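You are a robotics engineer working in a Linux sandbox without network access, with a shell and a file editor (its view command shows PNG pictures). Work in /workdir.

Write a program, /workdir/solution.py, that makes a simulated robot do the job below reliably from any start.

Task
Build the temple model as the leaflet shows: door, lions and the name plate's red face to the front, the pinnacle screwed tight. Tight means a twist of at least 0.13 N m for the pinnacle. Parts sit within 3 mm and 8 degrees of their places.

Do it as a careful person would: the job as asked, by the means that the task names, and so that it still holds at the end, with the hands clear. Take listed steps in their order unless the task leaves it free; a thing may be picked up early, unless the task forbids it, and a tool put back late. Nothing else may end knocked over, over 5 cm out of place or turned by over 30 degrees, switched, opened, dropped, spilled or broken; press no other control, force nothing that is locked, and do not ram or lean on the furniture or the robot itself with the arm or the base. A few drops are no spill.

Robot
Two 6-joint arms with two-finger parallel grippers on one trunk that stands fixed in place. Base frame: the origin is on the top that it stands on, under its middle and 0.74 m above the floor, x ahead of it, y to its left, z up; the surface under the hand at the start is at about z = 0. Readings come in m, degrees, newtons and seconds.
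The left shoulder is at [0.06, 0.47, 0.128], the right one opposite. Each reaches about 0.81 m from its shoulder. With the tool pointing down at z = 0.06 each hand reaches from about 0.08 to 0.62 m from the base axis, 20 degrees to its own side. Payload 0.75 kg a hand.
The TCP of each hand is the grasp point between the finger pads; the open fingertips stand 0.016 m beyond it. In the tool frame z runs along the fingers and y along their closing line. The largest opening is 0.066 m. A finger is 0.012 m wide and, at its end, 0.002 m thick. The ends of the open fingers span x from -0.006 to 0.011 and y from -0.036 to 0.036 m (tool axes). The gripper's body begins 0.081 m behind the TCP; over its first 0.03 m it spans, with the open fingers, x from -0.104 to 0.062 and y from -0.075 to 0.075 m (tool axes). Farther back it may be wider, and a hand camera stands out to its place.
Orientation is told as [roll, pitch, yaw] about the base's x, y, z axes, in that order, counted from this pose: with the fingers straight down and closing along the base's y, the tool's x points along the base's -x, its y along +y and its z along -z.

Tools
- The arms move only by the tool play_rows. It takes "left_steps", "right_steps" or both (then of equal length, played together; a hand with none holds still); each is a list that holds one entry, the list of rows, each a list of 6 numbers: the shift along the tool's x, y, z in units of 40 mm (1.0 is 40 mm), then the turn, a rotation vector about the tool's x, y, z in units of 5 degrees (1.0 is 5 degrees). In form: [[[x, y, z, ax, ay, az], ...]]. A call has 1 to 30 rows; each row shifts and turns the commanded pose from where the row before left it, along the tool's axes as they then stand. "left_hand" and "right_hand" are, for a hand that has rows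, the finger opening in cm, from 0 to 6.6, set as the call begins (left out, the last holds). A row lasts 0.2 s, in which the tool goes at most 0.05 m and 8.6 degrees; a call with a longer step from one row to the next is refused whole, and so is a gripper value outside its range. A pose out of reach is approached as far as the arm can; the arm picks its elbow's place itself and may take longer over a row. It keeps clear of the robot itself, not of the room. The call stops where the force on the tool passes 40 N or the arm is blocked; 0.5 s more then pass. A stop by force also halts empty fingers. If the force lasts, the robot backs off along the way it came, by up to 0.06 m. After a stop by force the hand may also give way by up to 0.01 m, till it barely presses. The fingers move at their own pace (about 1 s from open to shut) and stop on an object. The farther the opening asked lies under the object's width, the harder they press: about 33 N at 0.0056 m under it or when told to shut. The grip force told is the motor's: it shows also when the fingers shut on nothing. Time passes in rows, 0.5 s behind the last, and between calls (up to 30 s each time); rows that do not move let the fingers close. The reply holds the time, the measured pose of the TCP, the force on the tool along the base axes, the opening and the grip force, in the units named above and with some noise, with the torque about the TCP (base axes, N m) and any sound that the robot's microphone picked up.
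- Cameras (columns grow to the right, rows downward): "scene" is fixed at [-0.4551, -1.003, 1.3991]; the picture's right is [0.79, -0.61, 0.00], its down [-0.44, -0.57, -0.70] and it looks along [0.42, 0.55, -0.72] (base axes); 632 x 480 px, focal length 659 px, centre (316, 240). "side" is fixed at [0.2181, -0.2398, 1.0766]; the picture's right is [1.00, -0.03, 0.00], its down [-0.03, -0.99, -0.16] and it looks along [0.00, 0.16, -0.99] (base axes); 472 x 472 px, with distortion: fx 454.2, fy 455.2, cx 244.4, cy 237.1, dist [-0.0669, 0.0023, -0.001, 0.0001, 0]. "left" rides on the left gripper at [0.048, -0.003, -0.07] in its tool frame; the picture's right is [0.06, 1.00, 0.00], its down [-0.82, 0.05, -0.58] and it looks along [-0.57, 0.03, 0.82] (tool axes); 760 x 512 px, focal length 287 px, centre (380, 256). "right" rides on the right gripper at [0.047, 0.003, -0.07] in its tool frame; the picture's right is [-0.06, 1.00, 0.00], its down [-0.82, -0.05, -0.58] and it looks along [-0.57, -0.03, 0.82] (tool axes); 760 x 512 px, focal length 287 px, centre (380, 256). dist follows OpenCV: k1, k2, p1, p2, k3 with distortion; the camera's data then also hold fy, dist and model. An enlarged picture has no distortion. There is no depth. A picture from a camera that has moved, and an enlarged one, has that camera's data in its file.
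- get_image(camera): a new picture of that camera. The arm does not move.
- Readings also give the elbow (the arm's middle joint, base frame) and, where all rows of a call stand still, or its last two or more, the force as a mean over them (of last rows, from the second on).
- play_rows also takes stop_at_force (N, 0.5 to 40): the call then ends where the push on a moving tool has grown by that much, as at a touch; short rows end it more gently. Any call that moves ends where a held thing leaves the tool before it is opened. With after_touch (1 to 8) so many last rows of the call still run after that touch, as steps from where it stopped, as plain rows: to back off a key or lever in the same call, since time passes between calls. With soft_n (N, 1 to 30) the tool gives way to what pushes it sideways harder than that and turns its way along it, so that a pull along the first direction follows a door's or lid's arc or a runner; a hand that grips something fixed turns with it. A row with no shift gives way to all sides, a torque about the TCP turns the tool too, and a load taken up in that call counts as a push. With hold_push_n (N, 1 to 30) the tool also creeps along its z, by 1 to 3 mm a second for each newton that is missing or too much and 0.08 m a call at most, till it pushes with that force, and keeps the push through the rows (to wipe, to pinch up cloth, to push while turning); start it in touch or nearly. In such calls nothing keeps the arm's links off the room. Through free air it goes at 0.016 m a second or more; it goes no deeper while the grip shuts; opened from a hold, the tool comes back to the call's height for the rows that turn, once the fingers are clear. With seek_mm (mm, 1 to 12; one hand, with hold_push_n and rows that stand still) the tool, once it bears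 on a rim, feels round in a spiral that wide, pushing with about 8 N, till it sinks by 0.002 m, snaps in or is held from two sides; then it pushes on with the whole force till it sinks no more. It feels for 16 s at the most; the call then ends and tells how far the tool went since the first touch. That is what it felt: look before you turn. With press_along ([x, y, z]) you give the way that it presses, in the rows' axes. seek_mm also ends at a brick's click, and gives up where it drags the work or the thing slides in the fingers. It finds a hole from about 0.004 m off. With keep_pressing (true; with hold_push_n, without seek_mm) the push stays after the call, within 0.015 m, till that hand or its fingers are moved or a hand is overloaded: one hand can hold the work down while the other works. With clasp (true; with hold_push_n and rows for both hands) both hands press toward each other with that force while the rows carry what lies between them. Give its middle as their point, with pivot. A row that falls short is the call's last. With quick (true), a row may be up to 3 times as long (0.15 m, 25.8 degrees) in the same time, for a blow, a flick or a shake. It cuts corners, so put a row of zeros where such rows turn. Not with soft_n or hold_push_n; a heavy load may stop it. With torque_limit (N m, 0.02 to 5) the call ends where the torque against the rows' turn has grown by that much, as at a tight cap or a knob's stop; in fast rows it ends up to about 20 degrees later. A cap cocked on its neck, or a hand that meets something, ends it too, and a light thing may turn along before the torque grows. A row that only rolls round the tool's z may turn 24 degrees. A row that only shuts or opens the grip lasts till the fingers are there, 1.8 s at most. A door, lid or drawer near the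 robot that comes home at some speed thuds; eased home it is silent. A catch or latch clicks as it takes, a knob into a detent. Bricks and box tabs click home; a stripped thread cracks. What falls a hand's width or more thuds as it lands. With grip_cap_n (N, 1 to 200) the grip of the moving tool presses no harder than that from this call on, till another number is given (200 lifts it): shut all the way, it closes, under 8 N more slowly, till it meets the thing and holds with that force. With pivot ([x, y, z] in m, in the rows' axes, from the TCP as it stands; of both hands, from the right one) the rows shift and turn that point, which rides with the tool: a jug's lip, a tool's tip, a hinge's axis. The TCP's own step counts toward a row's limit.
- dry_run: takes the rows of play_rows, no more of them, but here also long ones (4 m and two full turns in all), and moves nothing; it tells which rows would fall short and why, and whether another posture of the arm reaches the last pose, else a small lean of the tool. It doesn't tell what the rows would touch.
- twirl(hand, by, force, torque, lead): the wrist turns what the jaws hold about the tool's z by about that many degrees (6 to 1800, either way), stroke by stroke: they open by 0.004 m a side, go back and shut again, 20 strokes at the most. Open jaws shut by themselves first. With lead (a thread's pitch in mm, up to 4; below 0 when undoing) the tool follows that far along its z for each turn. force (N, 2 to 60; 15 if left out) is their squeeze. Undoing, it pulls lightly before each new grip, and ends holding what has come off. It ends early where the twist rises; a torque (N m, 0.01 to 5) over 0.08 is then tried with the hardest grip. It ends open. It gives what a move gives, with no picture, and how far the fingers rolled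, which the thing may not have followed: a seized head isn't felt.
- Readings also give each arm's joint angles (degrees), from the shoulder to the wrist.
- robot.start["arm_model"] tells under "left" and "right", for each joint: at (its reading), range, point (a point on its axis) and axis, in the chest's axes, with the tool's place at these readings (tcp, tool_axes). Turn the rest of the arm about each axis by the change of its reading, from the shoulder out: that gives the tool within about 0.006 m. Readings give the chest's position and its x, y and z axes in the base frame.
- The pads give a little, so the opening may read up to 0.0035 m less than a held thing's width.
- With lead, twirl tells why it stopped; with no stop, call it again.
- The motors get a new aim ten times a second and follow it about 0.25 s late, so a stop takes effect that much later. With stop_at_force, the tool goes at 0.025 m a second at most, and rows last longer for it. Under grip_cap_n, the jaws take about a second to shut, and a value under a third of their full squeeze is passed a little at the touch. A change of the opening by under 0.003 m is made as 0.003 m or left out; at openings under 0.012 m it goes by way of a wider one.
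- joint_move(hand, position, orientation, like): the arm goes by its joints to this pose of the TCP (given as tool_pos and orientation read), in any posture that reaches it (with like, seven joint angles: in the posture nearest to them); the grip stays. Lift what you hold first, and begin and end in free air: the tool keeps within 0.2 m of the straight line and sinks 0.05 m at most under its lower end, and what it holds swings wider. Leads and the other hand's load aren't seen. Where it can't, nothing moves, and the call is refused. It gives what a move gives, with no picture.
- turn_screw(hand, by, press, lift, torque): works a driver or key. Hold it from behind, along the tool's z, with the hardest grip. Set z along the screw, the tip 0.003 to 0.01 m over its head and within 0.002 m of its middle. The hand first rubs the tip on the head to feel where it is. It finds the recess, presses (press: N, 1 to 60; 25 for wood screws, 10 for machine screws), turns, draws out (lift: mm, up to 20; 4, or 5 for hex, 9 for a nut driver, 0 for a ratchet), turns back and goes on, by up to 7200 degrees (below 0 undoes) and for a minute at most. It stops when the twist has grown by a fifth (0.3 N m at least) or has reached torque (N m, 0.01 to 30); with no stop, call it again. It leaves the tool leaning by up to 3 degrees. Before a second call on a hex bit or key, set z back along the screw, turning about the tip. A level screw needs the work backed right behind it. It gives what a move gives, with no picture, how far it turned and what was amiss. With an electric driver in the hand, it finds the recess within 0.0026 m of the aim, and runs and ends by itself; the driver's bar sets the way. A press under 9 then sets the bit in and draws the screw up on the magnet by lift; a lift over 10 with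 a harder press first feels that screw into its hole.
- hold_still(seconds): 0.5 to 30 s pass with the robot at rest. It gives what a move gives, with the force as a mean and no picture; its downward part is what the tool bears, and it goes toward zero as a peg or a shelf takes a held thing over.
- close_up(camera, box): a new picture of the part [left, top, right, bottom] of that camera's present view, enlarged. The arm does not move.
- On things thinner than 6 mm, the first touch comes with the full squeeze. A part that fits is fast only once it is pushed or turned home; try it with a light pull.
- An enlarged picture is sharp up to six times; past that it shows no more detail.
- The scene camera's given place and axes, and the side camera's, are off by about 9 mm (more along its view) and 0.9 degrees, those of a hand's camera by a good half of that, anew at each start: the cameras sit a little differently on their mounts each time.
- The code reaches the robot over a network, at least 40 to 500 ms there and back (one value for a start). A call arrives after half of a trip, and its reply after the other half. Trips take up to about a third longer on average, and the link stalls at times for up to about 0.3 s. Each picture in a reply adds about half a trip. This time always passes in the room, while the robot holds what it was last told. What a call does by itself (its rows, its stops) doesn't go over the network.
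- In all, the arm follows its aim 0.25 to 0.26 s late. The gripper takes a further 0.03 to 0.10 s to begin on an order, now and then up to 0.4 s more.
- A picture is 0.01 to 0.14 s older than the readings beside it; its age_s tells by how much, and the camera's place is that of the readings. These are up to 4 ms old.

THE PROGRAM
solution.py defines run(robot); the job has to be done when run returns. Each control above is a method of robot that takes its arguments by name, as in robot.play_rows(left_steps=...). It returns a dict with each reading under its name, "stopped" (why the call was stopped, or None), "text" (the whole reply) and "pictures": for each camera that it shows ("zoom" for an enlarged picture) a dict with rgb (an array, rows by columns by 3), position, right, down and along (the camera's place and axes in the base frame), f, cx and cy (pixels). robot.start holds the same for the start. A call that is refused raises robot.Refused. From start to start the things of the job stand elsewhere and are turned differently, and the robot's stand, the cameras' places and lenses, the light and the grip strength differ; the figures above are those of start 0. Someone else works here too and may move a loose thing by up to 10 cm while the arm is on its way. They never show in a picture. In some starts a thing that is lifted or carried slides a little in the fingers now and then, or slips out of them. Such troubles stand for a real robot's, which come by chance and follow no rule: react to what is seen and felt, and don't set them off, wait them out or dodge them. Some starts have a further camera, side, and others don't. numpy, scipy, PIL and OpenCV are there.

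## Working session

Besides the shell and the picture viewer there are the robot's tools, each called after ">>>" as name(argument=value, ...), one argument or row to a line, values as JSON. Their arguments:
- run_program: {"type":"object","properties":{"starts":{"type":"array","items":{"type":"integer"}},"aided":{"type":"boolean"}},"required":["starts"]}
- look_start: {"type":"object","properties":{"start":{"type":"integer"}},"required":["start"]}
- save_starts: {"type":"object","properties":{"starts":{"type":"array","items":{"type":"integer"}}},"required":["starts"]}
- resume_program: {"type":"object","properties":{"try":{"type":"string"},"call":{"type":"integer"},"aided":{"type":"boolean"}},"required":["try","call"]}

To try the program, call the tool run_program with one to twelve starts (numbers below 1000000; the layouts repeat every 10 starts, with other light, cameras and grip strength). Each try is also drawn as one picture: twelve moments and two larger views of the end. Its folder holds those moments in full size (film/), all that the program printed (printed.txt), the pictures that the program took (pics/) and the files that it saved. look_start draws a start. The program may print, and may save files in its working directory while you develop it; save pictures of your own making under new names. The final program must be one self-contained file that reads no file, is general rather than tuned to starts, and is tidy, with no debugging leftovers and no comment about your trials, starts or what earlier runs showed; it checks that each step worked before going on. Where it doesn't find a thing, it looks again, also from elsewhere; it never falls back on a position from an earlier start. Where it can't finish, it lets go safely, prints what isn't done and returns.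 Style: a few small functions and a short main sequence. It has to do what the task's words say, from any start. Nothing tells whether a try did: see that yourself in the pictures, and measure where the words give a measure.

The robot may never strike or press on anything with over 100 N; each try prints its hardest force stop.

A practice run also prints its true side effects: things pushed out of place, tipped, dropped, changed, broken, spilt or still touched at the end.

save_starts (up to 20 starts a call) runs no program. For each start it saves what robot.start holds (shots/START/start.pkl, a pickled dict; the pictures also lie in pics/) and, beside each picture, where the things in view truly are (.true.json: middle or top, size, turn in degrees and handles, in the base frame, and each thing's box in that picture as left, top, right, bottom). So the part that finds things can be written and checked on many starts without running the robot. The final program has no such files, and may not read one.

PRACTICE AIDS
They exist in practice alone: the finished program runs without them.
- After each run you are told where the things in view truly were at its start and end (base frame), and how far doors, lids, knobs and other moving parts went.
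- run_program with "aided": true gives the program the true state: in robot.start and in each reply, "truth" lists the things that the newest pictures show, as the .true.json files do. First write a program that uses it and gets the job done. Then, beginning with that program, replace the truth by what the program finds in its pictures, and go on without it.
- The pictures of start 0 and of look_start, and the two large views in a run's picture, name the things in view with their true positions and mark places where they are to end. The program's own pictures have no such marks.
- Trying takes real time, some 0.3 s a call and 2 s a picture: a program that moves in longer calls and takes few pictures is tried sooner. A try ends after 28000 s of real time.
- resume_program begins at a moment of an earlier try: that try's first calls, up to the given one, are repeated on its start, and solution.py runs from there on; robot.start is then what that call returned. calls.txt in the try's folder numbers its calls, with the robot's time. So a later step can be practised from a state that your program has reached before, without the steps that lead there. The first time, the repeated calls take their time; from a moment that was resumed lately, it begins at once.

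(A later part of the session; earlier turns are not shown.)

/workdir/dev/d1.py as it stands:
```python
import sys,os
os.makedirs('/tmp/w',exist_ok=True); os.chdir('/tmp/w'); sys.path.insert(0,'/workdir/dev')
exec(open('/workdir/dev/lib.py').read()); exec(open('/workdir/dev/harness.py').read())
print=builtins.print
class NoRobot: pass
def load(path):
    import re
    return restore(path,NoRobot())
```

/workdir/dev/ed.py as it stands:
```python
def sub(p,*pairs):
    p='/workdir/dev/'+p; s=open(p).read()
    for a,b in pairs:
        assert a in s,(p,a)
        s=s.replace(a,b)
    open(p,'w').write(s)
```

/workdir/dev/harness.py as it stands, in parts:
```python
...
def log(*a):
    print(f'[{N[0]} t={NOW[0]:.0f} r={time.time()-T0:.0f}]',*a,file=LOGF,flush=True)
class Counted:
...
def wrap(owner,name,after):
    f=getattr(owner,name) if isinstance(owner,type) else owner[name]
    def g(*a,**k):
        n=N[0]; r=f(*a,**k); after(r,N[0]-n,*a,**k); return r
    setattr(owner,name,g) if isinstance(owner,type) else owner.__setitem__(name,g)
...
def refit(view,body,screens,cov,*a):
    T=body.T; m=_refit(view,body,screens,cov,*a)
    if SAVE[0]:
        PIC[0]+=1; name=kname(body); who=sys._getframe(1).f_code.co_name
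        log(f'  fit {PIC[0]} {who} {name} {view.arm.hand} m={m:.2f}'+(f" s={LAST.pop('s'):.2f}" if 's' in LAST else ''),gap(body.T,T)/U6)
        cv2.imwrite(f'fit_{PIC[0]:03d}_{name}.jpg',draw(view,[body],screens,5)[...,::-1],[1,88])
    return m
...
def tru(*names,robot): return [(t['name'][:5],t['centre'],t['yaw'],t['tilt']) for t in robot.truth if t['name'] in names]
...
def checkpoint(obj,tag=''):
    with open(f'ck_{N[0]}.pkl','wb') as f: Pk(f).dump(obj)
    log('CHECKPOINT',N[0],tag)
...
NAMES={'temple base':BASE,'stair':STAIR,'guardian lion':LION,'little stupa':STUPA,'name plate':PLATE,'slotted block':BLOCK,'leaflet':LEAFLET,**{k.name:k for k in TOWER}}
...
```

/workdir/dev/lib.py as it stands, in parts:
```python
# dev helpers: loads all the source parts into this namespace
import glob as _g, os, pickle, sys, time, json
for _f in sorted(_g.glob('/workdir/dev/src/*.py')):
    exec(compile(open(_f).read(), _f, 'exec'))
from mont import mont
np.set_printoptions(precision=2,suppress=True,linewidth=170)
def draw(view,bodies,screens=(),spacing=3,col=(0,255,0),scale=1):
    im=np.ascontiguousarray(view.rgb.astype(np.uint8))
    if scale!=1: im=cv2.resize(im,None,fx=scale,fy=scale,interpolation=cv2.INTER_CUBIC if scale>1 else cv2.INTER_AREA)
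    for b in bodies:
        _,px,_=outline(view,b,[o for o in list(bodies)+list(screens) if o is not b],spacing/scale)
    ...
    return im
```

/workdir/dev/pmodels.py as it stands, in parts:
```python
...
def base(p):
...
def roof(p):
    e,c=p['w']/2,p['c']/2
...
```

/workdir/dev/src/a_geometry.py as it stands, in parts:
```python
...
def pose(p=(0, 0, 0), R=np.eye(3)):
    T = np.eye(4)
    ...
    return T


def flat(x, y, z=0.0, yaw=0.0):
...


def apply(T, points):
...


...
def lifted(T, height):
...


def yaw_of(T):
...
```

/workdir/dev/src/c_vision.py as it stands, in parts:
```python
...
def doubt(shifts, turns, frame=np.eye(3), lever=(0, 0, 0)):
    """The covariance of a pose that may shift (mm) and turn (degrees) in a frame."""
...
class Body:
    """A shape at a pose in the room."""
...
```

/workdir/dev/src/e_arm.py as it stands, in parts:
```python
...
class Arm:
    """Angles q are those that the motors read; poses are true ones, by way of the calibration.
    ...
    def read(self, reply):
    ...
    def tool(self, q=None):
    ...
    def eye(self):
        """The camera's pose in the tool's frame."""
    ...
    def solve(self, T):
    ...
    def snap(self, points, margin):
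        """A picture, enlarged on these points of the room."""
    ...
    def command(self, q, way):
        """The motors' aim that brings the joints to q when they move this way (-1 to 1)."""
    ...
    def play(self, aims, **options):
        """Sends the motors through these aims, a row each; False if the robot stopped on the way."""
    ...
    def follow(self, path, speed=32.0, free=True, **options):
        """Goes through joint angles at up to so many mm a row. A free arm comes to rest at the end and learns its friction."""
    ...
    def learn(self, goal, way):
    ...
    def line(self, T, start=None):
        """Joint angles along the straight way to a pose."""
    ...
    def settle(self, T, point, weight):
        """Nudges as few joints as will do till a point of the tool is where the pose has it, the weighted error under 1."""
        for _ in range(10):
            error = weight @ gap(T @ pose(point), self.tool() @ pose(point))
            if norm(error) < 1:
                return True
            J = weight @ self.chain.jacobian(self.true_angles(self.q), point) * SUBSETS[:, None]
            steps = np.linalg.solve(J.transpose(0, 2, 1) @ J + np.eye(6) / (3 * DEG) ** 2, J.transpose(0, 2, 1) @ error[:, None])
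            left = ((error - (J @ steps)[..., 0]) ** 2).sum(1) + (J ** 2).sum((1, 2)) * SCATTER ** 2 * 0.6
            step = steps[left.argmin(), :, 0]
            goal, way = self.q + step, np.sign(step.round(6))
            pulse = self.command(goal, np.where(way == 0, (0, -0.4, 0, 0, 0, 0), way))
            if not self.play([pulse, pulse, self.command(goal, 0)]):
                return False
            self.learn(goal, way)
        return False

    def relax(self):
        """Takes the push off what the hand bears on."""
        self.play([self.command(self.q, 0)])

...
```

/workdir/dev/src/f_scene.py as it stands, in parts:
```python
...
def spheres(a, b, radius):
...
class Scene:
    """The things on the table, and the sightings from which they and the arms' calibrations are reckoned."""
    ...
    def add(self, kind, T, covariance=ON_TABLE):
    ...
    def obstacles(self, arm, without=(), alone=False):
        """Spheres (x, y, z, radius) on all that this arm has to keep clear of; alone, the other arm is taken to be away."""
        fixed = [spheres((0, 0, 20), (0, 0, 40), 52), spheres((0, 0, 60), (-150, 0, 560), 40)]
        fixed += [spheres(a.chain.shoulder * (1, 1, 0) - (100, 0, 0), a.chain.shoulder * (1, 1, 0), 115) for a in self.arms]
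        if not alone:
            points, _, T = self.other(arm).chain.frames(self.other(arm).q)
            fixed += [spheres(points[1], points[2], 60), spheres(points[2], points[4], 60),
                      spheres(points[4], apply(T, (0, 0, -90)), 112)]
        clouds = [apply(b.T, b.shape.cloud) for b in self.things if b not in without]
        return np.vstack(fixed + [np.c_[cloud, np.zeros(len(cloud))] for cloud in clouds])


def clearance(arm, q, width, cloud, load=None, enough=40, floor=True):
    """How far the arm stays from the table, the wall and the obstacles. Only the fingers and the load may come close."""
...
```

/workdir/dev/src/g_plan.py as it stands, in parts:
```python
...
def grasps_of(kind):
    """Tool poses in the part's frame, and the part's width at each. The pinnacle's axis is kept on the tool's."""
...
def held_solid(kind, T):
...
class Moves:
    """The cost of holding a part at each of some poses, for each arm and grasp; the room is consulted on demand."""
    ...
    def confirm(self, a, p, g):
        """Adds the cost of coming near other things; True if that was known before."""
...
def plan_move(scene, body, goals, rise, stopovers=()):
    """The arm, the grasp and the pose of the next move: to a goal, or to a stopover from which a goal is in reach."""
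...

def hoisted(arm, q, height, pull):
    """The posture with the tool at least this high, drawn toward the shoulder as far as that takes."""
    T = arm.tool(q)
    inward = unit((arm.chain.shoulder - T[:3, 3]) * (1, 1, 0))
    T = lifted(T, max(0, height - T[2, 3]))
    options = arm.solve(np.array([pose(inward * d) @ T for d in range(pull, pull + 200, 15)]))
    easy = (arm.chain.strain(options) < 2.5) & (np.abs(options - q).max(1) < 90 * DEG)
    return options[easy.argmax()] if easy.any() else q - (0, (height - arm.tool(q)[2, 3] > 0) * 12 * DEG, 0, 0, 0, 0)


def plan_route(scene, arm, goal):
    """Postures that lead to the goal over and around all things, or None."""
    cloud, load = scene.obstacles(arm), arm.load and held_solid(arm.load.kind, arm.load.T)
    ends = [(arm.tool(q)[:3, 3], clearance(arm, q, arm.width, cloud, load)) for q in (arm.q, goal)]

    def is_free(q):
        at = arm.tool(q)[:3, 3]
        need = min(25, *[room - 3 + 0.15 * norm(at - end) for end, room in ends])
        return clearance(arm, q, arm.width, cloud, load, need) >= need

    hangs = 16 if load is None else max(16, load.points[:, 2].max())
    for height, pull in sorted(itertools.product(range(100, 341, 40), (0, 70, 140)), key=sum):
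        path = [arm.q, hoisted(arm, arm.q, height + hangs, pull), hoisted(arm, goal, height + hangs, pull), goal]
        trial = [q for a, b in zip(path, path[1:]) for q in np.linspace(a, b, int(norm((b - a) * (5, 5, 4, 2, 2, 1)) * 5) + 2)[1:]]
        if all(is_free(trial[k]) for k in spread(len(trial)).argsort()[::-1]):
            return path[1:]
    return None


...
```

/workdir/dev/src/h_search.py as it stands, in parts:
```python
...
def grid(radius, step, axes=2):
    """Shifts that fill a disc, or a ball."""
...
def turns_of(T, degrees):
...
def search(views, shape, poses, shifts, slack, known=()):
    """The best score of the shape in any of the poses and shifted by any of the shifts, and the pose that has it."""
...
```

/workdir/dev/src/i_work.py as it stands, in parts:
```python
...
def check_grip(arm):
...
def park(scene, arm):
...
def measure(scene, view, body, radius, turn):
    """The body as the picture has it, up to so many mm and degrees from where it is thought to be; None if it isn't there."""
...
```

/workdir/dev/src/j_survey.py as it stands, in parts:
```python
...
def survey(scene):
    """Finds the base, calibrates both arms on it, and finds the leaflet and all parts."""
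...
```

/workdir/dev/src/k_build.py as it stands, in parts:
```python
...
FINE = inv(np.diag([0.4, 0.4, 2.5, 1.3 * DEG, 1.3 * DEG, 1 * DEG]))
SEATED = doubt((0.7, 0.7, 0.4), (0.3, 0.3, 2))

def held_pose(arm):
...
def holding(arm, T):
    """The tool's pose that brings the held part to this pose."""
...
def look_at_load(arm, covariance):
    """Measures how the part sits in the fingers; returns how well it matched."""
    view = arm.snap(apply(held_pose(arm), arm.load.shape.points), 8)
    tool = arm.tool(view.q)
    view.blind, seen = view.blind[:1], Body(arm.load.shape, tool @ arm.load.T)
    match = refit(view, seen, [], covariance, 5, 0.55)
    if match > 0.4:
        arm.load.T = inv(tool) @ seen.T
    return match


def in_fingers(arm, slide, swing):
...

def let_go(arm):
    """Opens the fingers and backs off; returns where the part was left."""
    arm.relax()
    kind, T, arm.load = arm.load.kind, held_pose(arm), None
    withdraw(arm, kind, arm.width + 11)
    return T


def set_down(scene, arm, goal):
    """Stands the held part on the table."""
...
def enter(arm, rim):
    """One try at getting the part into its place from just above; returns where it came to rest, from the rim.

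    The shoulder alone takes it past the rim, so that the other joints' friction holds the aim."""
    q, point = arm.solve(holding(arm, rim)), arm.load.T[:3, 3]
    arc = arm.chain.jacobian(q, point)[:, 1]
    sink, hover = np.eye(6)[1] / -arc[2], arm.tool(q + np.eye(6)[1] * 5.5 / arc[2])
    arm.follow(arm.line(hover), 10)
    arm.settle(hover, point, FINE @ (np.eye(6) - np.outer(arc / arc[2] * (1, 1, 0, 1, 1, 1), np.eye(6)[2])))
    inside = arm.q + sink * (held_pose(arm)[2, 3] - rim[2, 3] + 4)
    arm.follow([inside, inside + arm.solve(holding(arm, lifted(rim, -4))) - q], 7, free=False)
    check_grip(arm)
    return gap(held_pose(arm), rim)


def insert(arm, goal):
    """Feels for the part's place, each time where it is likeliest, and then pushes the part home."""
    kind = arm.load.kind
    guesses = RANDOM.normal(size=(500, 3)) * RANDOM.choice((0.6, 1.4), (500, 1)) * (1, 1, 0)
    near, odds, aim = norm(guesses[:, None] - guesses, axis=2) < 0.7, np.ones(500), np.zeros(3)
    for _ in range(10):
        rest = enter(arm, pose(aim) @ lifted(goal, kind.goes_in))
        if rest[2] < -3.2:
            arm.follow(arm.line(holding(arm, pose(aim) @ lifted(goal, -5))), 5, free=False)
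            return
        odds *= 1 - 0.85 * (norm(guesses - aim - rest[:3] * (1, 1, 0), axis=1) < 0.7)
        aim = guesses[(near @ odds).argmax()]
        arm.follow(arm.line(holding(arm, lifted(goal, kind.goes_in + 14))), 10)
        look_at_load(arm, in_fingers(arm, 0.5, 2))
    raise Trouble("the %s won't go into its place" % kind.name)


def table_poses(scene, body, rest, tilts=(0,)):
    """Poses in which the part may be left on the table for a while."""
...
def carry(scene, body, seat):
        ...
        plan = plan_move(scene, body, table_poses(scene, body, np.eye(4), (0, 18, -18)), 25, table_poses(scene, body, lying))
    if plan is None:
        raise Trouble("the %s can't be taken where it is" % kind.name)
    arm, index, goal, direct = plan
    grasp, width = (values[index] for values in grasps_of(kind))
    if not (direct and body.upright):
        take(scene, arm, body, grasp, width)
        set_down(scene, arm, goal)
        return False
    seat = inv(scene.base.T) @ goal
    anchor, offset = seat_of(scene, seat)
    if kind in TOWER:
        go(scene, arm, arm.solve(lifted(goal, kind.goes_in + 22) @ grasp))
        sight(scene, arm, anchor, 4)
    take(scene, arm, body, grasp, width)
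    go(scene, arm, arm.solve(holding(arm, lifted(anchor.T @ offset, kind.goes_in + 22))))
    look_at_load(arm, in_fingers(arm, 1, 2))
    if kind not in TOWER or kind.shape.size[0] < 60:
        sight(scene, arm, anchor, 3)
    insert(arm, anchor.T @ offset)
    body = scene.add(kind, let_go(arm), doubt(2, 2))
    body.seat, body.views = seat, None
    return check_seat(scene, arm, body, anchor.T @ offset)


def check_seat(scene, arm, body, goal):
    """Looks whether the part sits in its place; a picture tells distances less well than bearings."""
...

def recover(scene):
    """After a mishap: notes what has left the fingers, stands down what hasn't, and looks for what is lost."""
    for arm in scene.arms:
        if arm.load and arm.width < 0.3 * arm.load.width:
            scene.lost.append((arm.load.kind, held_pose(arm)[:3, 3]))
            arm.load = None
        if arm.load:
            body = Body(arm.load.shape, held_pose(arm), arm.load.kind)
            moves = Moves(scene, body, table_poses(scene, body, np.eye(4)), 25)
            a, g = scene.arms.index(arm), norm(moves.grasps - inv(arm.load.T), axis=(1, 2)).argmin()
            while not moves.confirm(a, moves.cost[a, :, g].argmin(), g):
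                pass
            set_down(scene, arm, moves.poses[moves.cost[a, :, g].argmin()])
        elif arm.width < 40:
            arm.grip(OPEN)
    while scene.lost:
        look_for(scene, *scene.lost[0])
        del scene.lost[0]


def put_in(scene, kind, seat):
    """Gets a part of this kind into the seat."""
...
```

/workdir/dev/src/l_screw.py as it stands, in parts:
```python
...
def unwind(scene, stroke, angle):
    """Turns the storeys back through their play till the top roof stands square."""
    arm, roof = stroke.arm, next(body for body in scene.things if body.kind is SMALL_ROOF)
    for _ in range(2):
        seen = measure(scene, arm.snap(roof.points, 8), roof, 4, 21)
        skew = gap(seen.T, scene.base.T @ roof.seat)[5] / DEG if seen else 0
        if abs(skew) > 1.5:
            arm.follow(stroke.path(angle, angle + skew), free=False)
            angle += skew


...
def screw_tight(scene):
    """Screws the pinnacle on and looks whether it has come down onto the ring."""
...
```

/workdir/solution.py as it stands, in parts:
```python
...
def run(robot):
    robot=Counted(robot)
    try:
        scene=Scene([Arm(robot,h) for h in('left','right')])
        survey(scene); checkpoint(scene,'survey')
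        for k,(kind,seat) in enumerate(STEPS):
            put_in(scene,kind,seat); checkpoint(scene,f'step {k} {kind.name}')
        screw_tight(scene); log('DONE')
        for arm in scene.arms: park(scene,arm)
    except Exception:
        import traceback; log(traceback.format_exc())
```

```bash
cd /workdir/dev; cat > /tmp/t.py <<'EOF'
exec(open('/workdir/dev/d1.py').read())
scene=load('/workdir/runs/019_start37/ck_285.pkl')
body=[b for b in scene.things if b.kind is MIDDLE][0]
seat=STEPS[8][1]; kind=MIDDLE
seats=turns_of(seat, range(0, 360, 90))
arm,g,goal,direct=plan_move(scene, body, [scene.base.T @ T for T in seats], kind.goes_in + 22, table_poses(scene, body, np.eye(4)))
grasp=grasps_of(kind)[0][g]
scene.things.remove(body); arm.load=Body(body.shape,inv(grasp),kind); arm.width=13
arm.q=arm.solve(lifted(body.T@grasp,28)); goal=arm.solve(lifted(goal,33)@grasp)
print(arm.q/DEG,goal/DEG,plan_route(scene,arm,goal))
cloud, load = scene.obstacles(arm), arm.load and held_solid(arm.load.kind, arm.load.T)
for height,pull in ((100,0),(180,0),(220,0),(260,0),(260,70)):
    path = [arm.q, hoisted(arm, arm.q, height + 50, pull), hoisted(arm, goal, height + 50, pull), goal]
    print(height,pull,[arm.tool(q)[:3,3].round() for q in path])
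    for a,b in zip(path,path[1:]): print(np.array([clearance(arm,q,13,cloud,load) for q in np.linspace(a,b,10)]).round())
EOF
export OMP_NUM_THREADS=1 OPENBLAS_NUM_THREADS=1; python /tmp/t.py
```

```text
[89.88 53.86 34.62 -0.41 83.07 15.78] [ 50.46  27.78  56.51   9.05  88.71 -41.2 ] None
100 0 [array([ 65., 141.,  70.]), array([ 64., 111., 150.]), array([369., -52., 198.]), array([369., -52., 198.])]
[16. 18. 20. 22. 22. 18. 17. 13. 11. 11.]
[11. 40. 40. 40. 40. 40. 37. 23. 17. 22.]
[22. 22. 22. 22. 22. 22. 22. 22. 22. 22.]
180 0 [array([ 65., 141.,  70.]), array([ 64.,  81., 230.]), array([369., -52., 230.]), array([369., -52., 198.])]
[16. 20. 24. 21. 16. 13. 11. 15. 17. 15.]
[15. 40. 40. 40. 40. 40. 40. 40. 40. 40.]
[40. 40. 40. 40. 39. 36. 32. 29. 25. 22.]
220 0 [array([ 65., 141.,  70.]), array([ 64.,  51., 270.]), array([369., -52., 270.]), array([369., -52., 198.])]
[16. 21. 20. 15. 12.  9. 17. 11. 17.  9.]
[ 9. 40. 40. 40. 40. 40. 40. 40. 40. 40.]
[40. 40. 40. 40. 40. 40. 40. 38. 30. 22.]
260 0 [array([ 65., 141.,  70.]), array([ 64.,  21., 310.]), array([351., -76., 310.]), array([369., -52., 198.])]
[16. 22. 19. 12.  9. 16. 17. 11.  3.  7.]
[ 7. 40. 40. 40. 40. 40. 40. 40. 40. 40.]
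[40. 40. 40. 40. 40. 40. 40. 40. 35. 22.]
260 70 [array([ 65., 141.,  70.]), array([ 64.,  26., 310.]), array([ 327., -108.,  310.]), array([369., -52., 198.])]
[16. 22. 20. 14.  9. 17. 16. 15.  6.  6.]
[ 6. 40. 40. 40. 40. 40. 40. 40. 40. 40.]
[40. 40. 40. 40. 40. 40. 40. 40. 35. 22.]
```

```bash
cd /workdir/dev; cp -r src old/src_019; cat > _e.py <<'EOF'
from ed import sub
sub('src/e_arm.py',
("""        for _ in range(10):
            error = weight @ gap(T @ pose(point), self.tool() @ pose(point))
            if norm(error) < 1:
                return True
""","""        lead, errors = self.lead.copy(), [np.inf] * 3
        for _ in range(10):
            error = weight @ gap(T @ pose(point), self.tool() @ pose(point))
            errors.append(norm(error))
            if errors[-1] < 1:
                return True
            if min(errors[-4:]) > 3:
                break
"""),
("""                return False
            self.learn(goal, way)
        return False
""","""                break
            self.learn(goal, way)
        self.lead = lead
        return False
"""),
("self.play([self.command(self.q, 0)])","self.play([self.command(self.q, 0.5 * np.sign(self.aim - self.command(self.q, 0)))])"),
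)
sub('src/f_scene.py',
("""        fixed += [spheres(a.chain.shoulder * (1, 1, 0) - (100, 0, 0), a.chain.shoulder * (1, 1, 0), 115) for a in self.arms]
""","""        for foot in (a.chain.shoulder * (1, 1, 0) for a in self.arms):
            fixed += [spheres(foot, foot + 130 * UP, 72), spheres(foot, foot - (130, 0, 0), 75)]
            fixed += [spheres(foot + 70 * way, foot + 99 * way, 12) for way in (rot(UP * k * DEG)[0] for k in range(0, 360, 10))]
"""))
sub('src/g_plan.py',
('''def hoisted(arm, q, height, pull):
    """The posture with the tool at least this high, drawn toward the shoulder as far as that takes."""''',
'''def hoisted(arm, q, height, pull, ahead):
    """The posture with the tool at least this high and this far ahead, drawn toward the shoulder as far as that takes."""'''),
("T = lifted(T, max(0, height - T[2, 3]))","T = pose(np.maximum(0, (ahead - T[0, 3], 0, height - T[2, 3]))) @ T"),
("def is_free(q):","def is_free(q, berth):"),
("need = min(25, *[","need = min(berth, *["),
("""    for height, pull in sorted(itertools.product(range(100, 341, 40), (0, 70, 140)), key=sum):
        path = [arm.q, hoisted(arm, arm.q, height + hangs, pull), hoisted(arm, goal, height + hangs, pull), goal]
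""","""    detours = sorted(itertools.product(range(60, 341, 40), (0, 70, 140), (0, 130)), key=sum)
    for berth, (height, pull, ahead) in itertools.product((25, 8), detours):
        path = [arm.q, *[hoisted(arm, q, height + hangs, pull, ahead) for q in (arm.q, goal)], goal]
"""),
("is_free(trial[k])","is_free(trial[k], berth)"))
sub('src/k_build.py',
('''    """Measures how the part sits in the fingers; returns how well it matched."""
    view = arm.snap(apply(held_pose(arm), arm.load.shape.points), 8)
    tool = arm.tool(view.q)
    view.blind, seen = view.blind[:1], Body(arm.load.shape, tool @ arm.load.T)
    match = refit(view, seen, [], covariance, 5, 0.55)
    if match > 0.4:
        arm.load.T = inv(tool) @ seen.T
    return match
''','''    """Measures how the part sits in the fingers, where it may have slid and swung."""
    view = arm.snap(apply(held_pose(arm), arm.load.shape.points), 12)
    tool, shape = arm.tool(view.q), arm.load.shape
    view.blind, seen = view.blind[:1], Body(shape, tool @ arm.load.T)
    swings = [tool @ pose(PADS, rot((0, angle * DEG, 0))) @ pose(-PADS) @ arm.load.T for angle in range(-24, 25, 2)]
    slides = (grid(10, 1)[:, [0, 2, 1]] + 5 * UP) @ tool[:3, :3].T
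    slid = Body(shape, search([view], shape, swings, slides, 1.2)[1])
    matches = refit(view, seen, [], covariance, 5, 0.55), refit(view, slid, [], in_fingers(arm, 1, 2), 3, 0.55) - 0.04
    if max(matches) > 0.4:
        arm.load.T = inv(tool) @ (seen, slid)[np.argmax(matches)].T
'''),
("""    arm.follow(arm.line(hover), 10)
""","""    aside = pose(-7 * rim[:3, 0]) @ hover if arm.load.kind is STAIR else hover
    arm.follow([*arm.line(aside), arm.solve(hover)], 10)
"""),
("""    arm.follow([inside, inside + arm.solve(holding(arm, lifted(rim, -4))) - q], 7, free=False)
    check_grip(arm)
""","""    give = 0.008 * norm((rim[:3, 3] - arm.chain.shoulder)[:2])
    deeper = arm.solve(holding(arm, lifted(rim, -give))) - q
    arm.follow([inside, inside + 0.85 * deeper], 7, free=False)
    if -ENTERED < gap(held_pose(arm), rim)[2] < -0.7:
        arm.follow([inside + 2.2 * deeper], 7, free=False)
    check_grip(arm)
"""),
("SEATED = doubt(","ENTERED = 3.5\nSEATED = doubt("),
("""        if rest[2] < -3.2:
            arm.follow(arm.line(holding(arm, pose(aim) @ lifted(goal, -5))), 5, free=False)
            return
""","""        if rest[2] < -ENTERED and push_home(arm, pose(aim) @ goal):
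            return
"""),
("""def insert(arm, goal):""",'''def push_home(arm, goal):
    """Pushes the part down to the bottom of its place, and stirs it if it catches; True if it got there."""
    for turns in ([0], np.arange(6) * 72 * DEG):
        stir = [flat(*2.5 * rot(UP * turn)[0, :2] * (len(turns) > 1), -5) @ goal for turn in turns]
        arm.follow([*arm.line(holding(arm, stir[0])), *[arm.solve(holding(arm, T)) for T in stir]], 5, free=False)
        check_grip(arm)
        if gap(held_pose(arm), goal)[2] < 2.8:
            return True
    return False


def insert(arm, goal):'''),
("""    body = scene.add(kind, let_go(arm), doubt(2, 2))
    body.seat, body.views = seat, None
    return check_seat(scene, arm, body, anchor.T @ offset)
""","""    let_go(arm)
    body = scene.add(kind, anchor.T @ offset, doubt(2, 2))
    body.seat, body.views = seat, None
    return check_seat(scene, arm, body, body.T)
"""))
sub('src/l_screw.py',
("""    for _ in range(2):
        seen = measure(scene, arm.snap(roof.points, 8), roof, 4, 21)
        skew = gap(seen.T, scene.base.T @ roof.seat)[5] / DEG if seen else 0
        if abs(skew) > 1.5:
            arm.follow(stroke.path(angle, angle + skew), free=False)
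            angle += skew
""","""    for wanted in (3, 3, 0):
        seen = measure(scene, arm.snap(roof.points, 8), roof, 4, 21)
        skew = gap(seen.T, scene.base.T @ roof.seat)[5] / DEG - wanted if seen else 0
        if abs(skew) > 1:
            arm.follow(stroke.path(angle, angle + skew), free=False)
            angle += skew
"""))
EOF
python _e.py
cat > src/m_main.py <<'EOF'


# ---------------------------------------------------------------- the job

def clear_hands(scene):
    """Stands down whatever is still held and takes both hands away."""
    for arm in scene.arms:
        try:
            if arm.load:
                stand_down(scene, arm)
            park(scene, arm)
        except (Trouble, arm.robot.Refused) as trouble:
            print(trouble)


def run(robot):
    scene = Scene([Arm(robot, hand) for hand in ('left', 'right')])
    jobs = [('finding the parts', survey, ())] + [('putting in the ' + kind.name, put_in, (kind, seat)) for kind, seat in STEPS]
    jobs.append(('screwing the pinnacle tight', screw_tight, ()))
    try:
        while jobs:
            _, job, arguments = jobs[0]
            job(scene, *arguments)
            del jobs[0]
        print('The temple is built.')
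    except (Trouble, robot.Refused) as trouble:
        print('Stopped: %s. Not done: %s.' % (trouble, ', '.join(name for name, _, _ in jobs)))
    clear_hands(scene)
EOF
cat > _e.py <<'EOF'
from ed import sub
sub('src/k_build.py',
("""            body = Body(arm.load.shape, held_pose(arm), arm.load.kind)
            moves = Moves(scene, body, table_poses(scene, body, np.eye(4)), 25)
            a, g = scene.arms.index(arm), norm(moves.grasps - inv(arm.load.T), axis=(1, 2)).argmin()
            while not moves.confirm(a, moves.cost[a, :, g].argmin(), g):
                pass
            set_down(scene, arm, moves.poses[moves.cost[a, :, g].argmin()])
""","""            stand_down(scene, arm)
"""),
("""def recover(scene):""",'''def stand_down(scene, arm):
    """Stands the held part on a free place."""
    body = Body(arm.load.shape, held_pose(arm), arm.load.kind)
    moves = Moves(scene, body, table_poses(scene, body, np.eye(4)), 25)
    a, g = scene.arms.index(arm), norm(moves.grasps - inv(arm.load.T), axis=(1, 2)).argmin()
    while not moves.confirm(a, moves.cost[a, :, g].argmin(), g):
        pass
    set_down(scene, arm, moves.poses[moves.cost[a, :, g].argmin()])


def recover(scene):'''))
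EOF
python _e.py
cat > build.py <<'EOF'
import glob
open('/workdir/solution.py','w').write('"""Builds the temple model: finds the parts with the hand cameras, sets them in and screws the pinnacle tight."""\n'+''.join(open(f).read() for f in sorted(glob.glob('/workdir/dev/src/*.py'))))
EOF
cat > main_dev.py <<'EOF'
import sys
sys.path.insert(0,'/workdir/dev')
exec(open('/workdir/dev/lib.py').read()); exec(open('/workdir/dev/harness.py').read())
def run(robot):
    robot=Counted(robot)
    try:
        scene=Scene([Arm(robot,h) for h in('left','right')])
        survey(scene); checkpoint(scene,'survey')
        for k,(kind,seat) in enumerate(STEPS):
            put_in(scene,kind,seat); checkpoint(scene,f'step {k} {kind.name}')
        screw_tight(scene); log('DONE')
    except Exception:
        import traceback; log(traceback.format_exc()); checkpoint(scene,'failed')
    clear_hands(scene)
EOF
cat >> harness.py <<'EOF'
def _lost(r,n,scene,kind,near):
    log('LOOKED_FOR',kind.name,near.round(),'found',r.T[:3,3].round(),round(yaw_of(r.T)/DEG),round(np.arccos(min(1,r.T[2,2]))/DEG),'truth',tru(*[k for k in NAMES if NAMES[k] is kind],robot=scene.arms[0].robot))
wrap(globals(),'look_for',_lost)
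_lal=look_at_load
def look_at_load(arm,cov):
    T=held_pose(arm); _lal(arm,cov); d=gap(held_pose(arm),T)/U6
    log('  LOAD' if np.abs(d).max()<2 else '  SLID',arm.load.kind.name,d)
EOF
sed -i 's/^def lib_nothing//' lib.py; cp main_dev.py ../solution.py; python -c "
exec(open('/workdir/dev/d1.py').read())"; sed -n '/^def push_home/,/^def insert/p' src/k_build.py
```

```text
def push_home(arm, goal):
    """Pushes the part down to the bottom of its place, and stirs it if it catches; True if it got there."""
    for turns in ([0], np.arange(6) * 72 * DEG):
        stir = [flat(*2.5 * rot(UP * turn)[0, :2] * (len(turns) > 1), -5) @ goal for turn in turns]
        arm.follow([*arm.line(holding(arm, stir[0])), *[arm.solve(holding(arm, T)) for T in stir]], 5, free=False)
        check_grip(arm)
        if gap(held_pose(arm), goal)[2] < 2.8:
            return True
    return False


def insert(arm, goal):
```

```bash
cd /workdir/dev; sed -i 's/lead, errors = self.lead.copy(), \[np.inf\] \* 3/lead, errors = self.lead.copy(), [0] * 3/' src/e_arm.py; grep -n "lead, errors" src/e_arm.py
```

```text
161:        lead, errors = self.lead.copy(), [0] * 3
```

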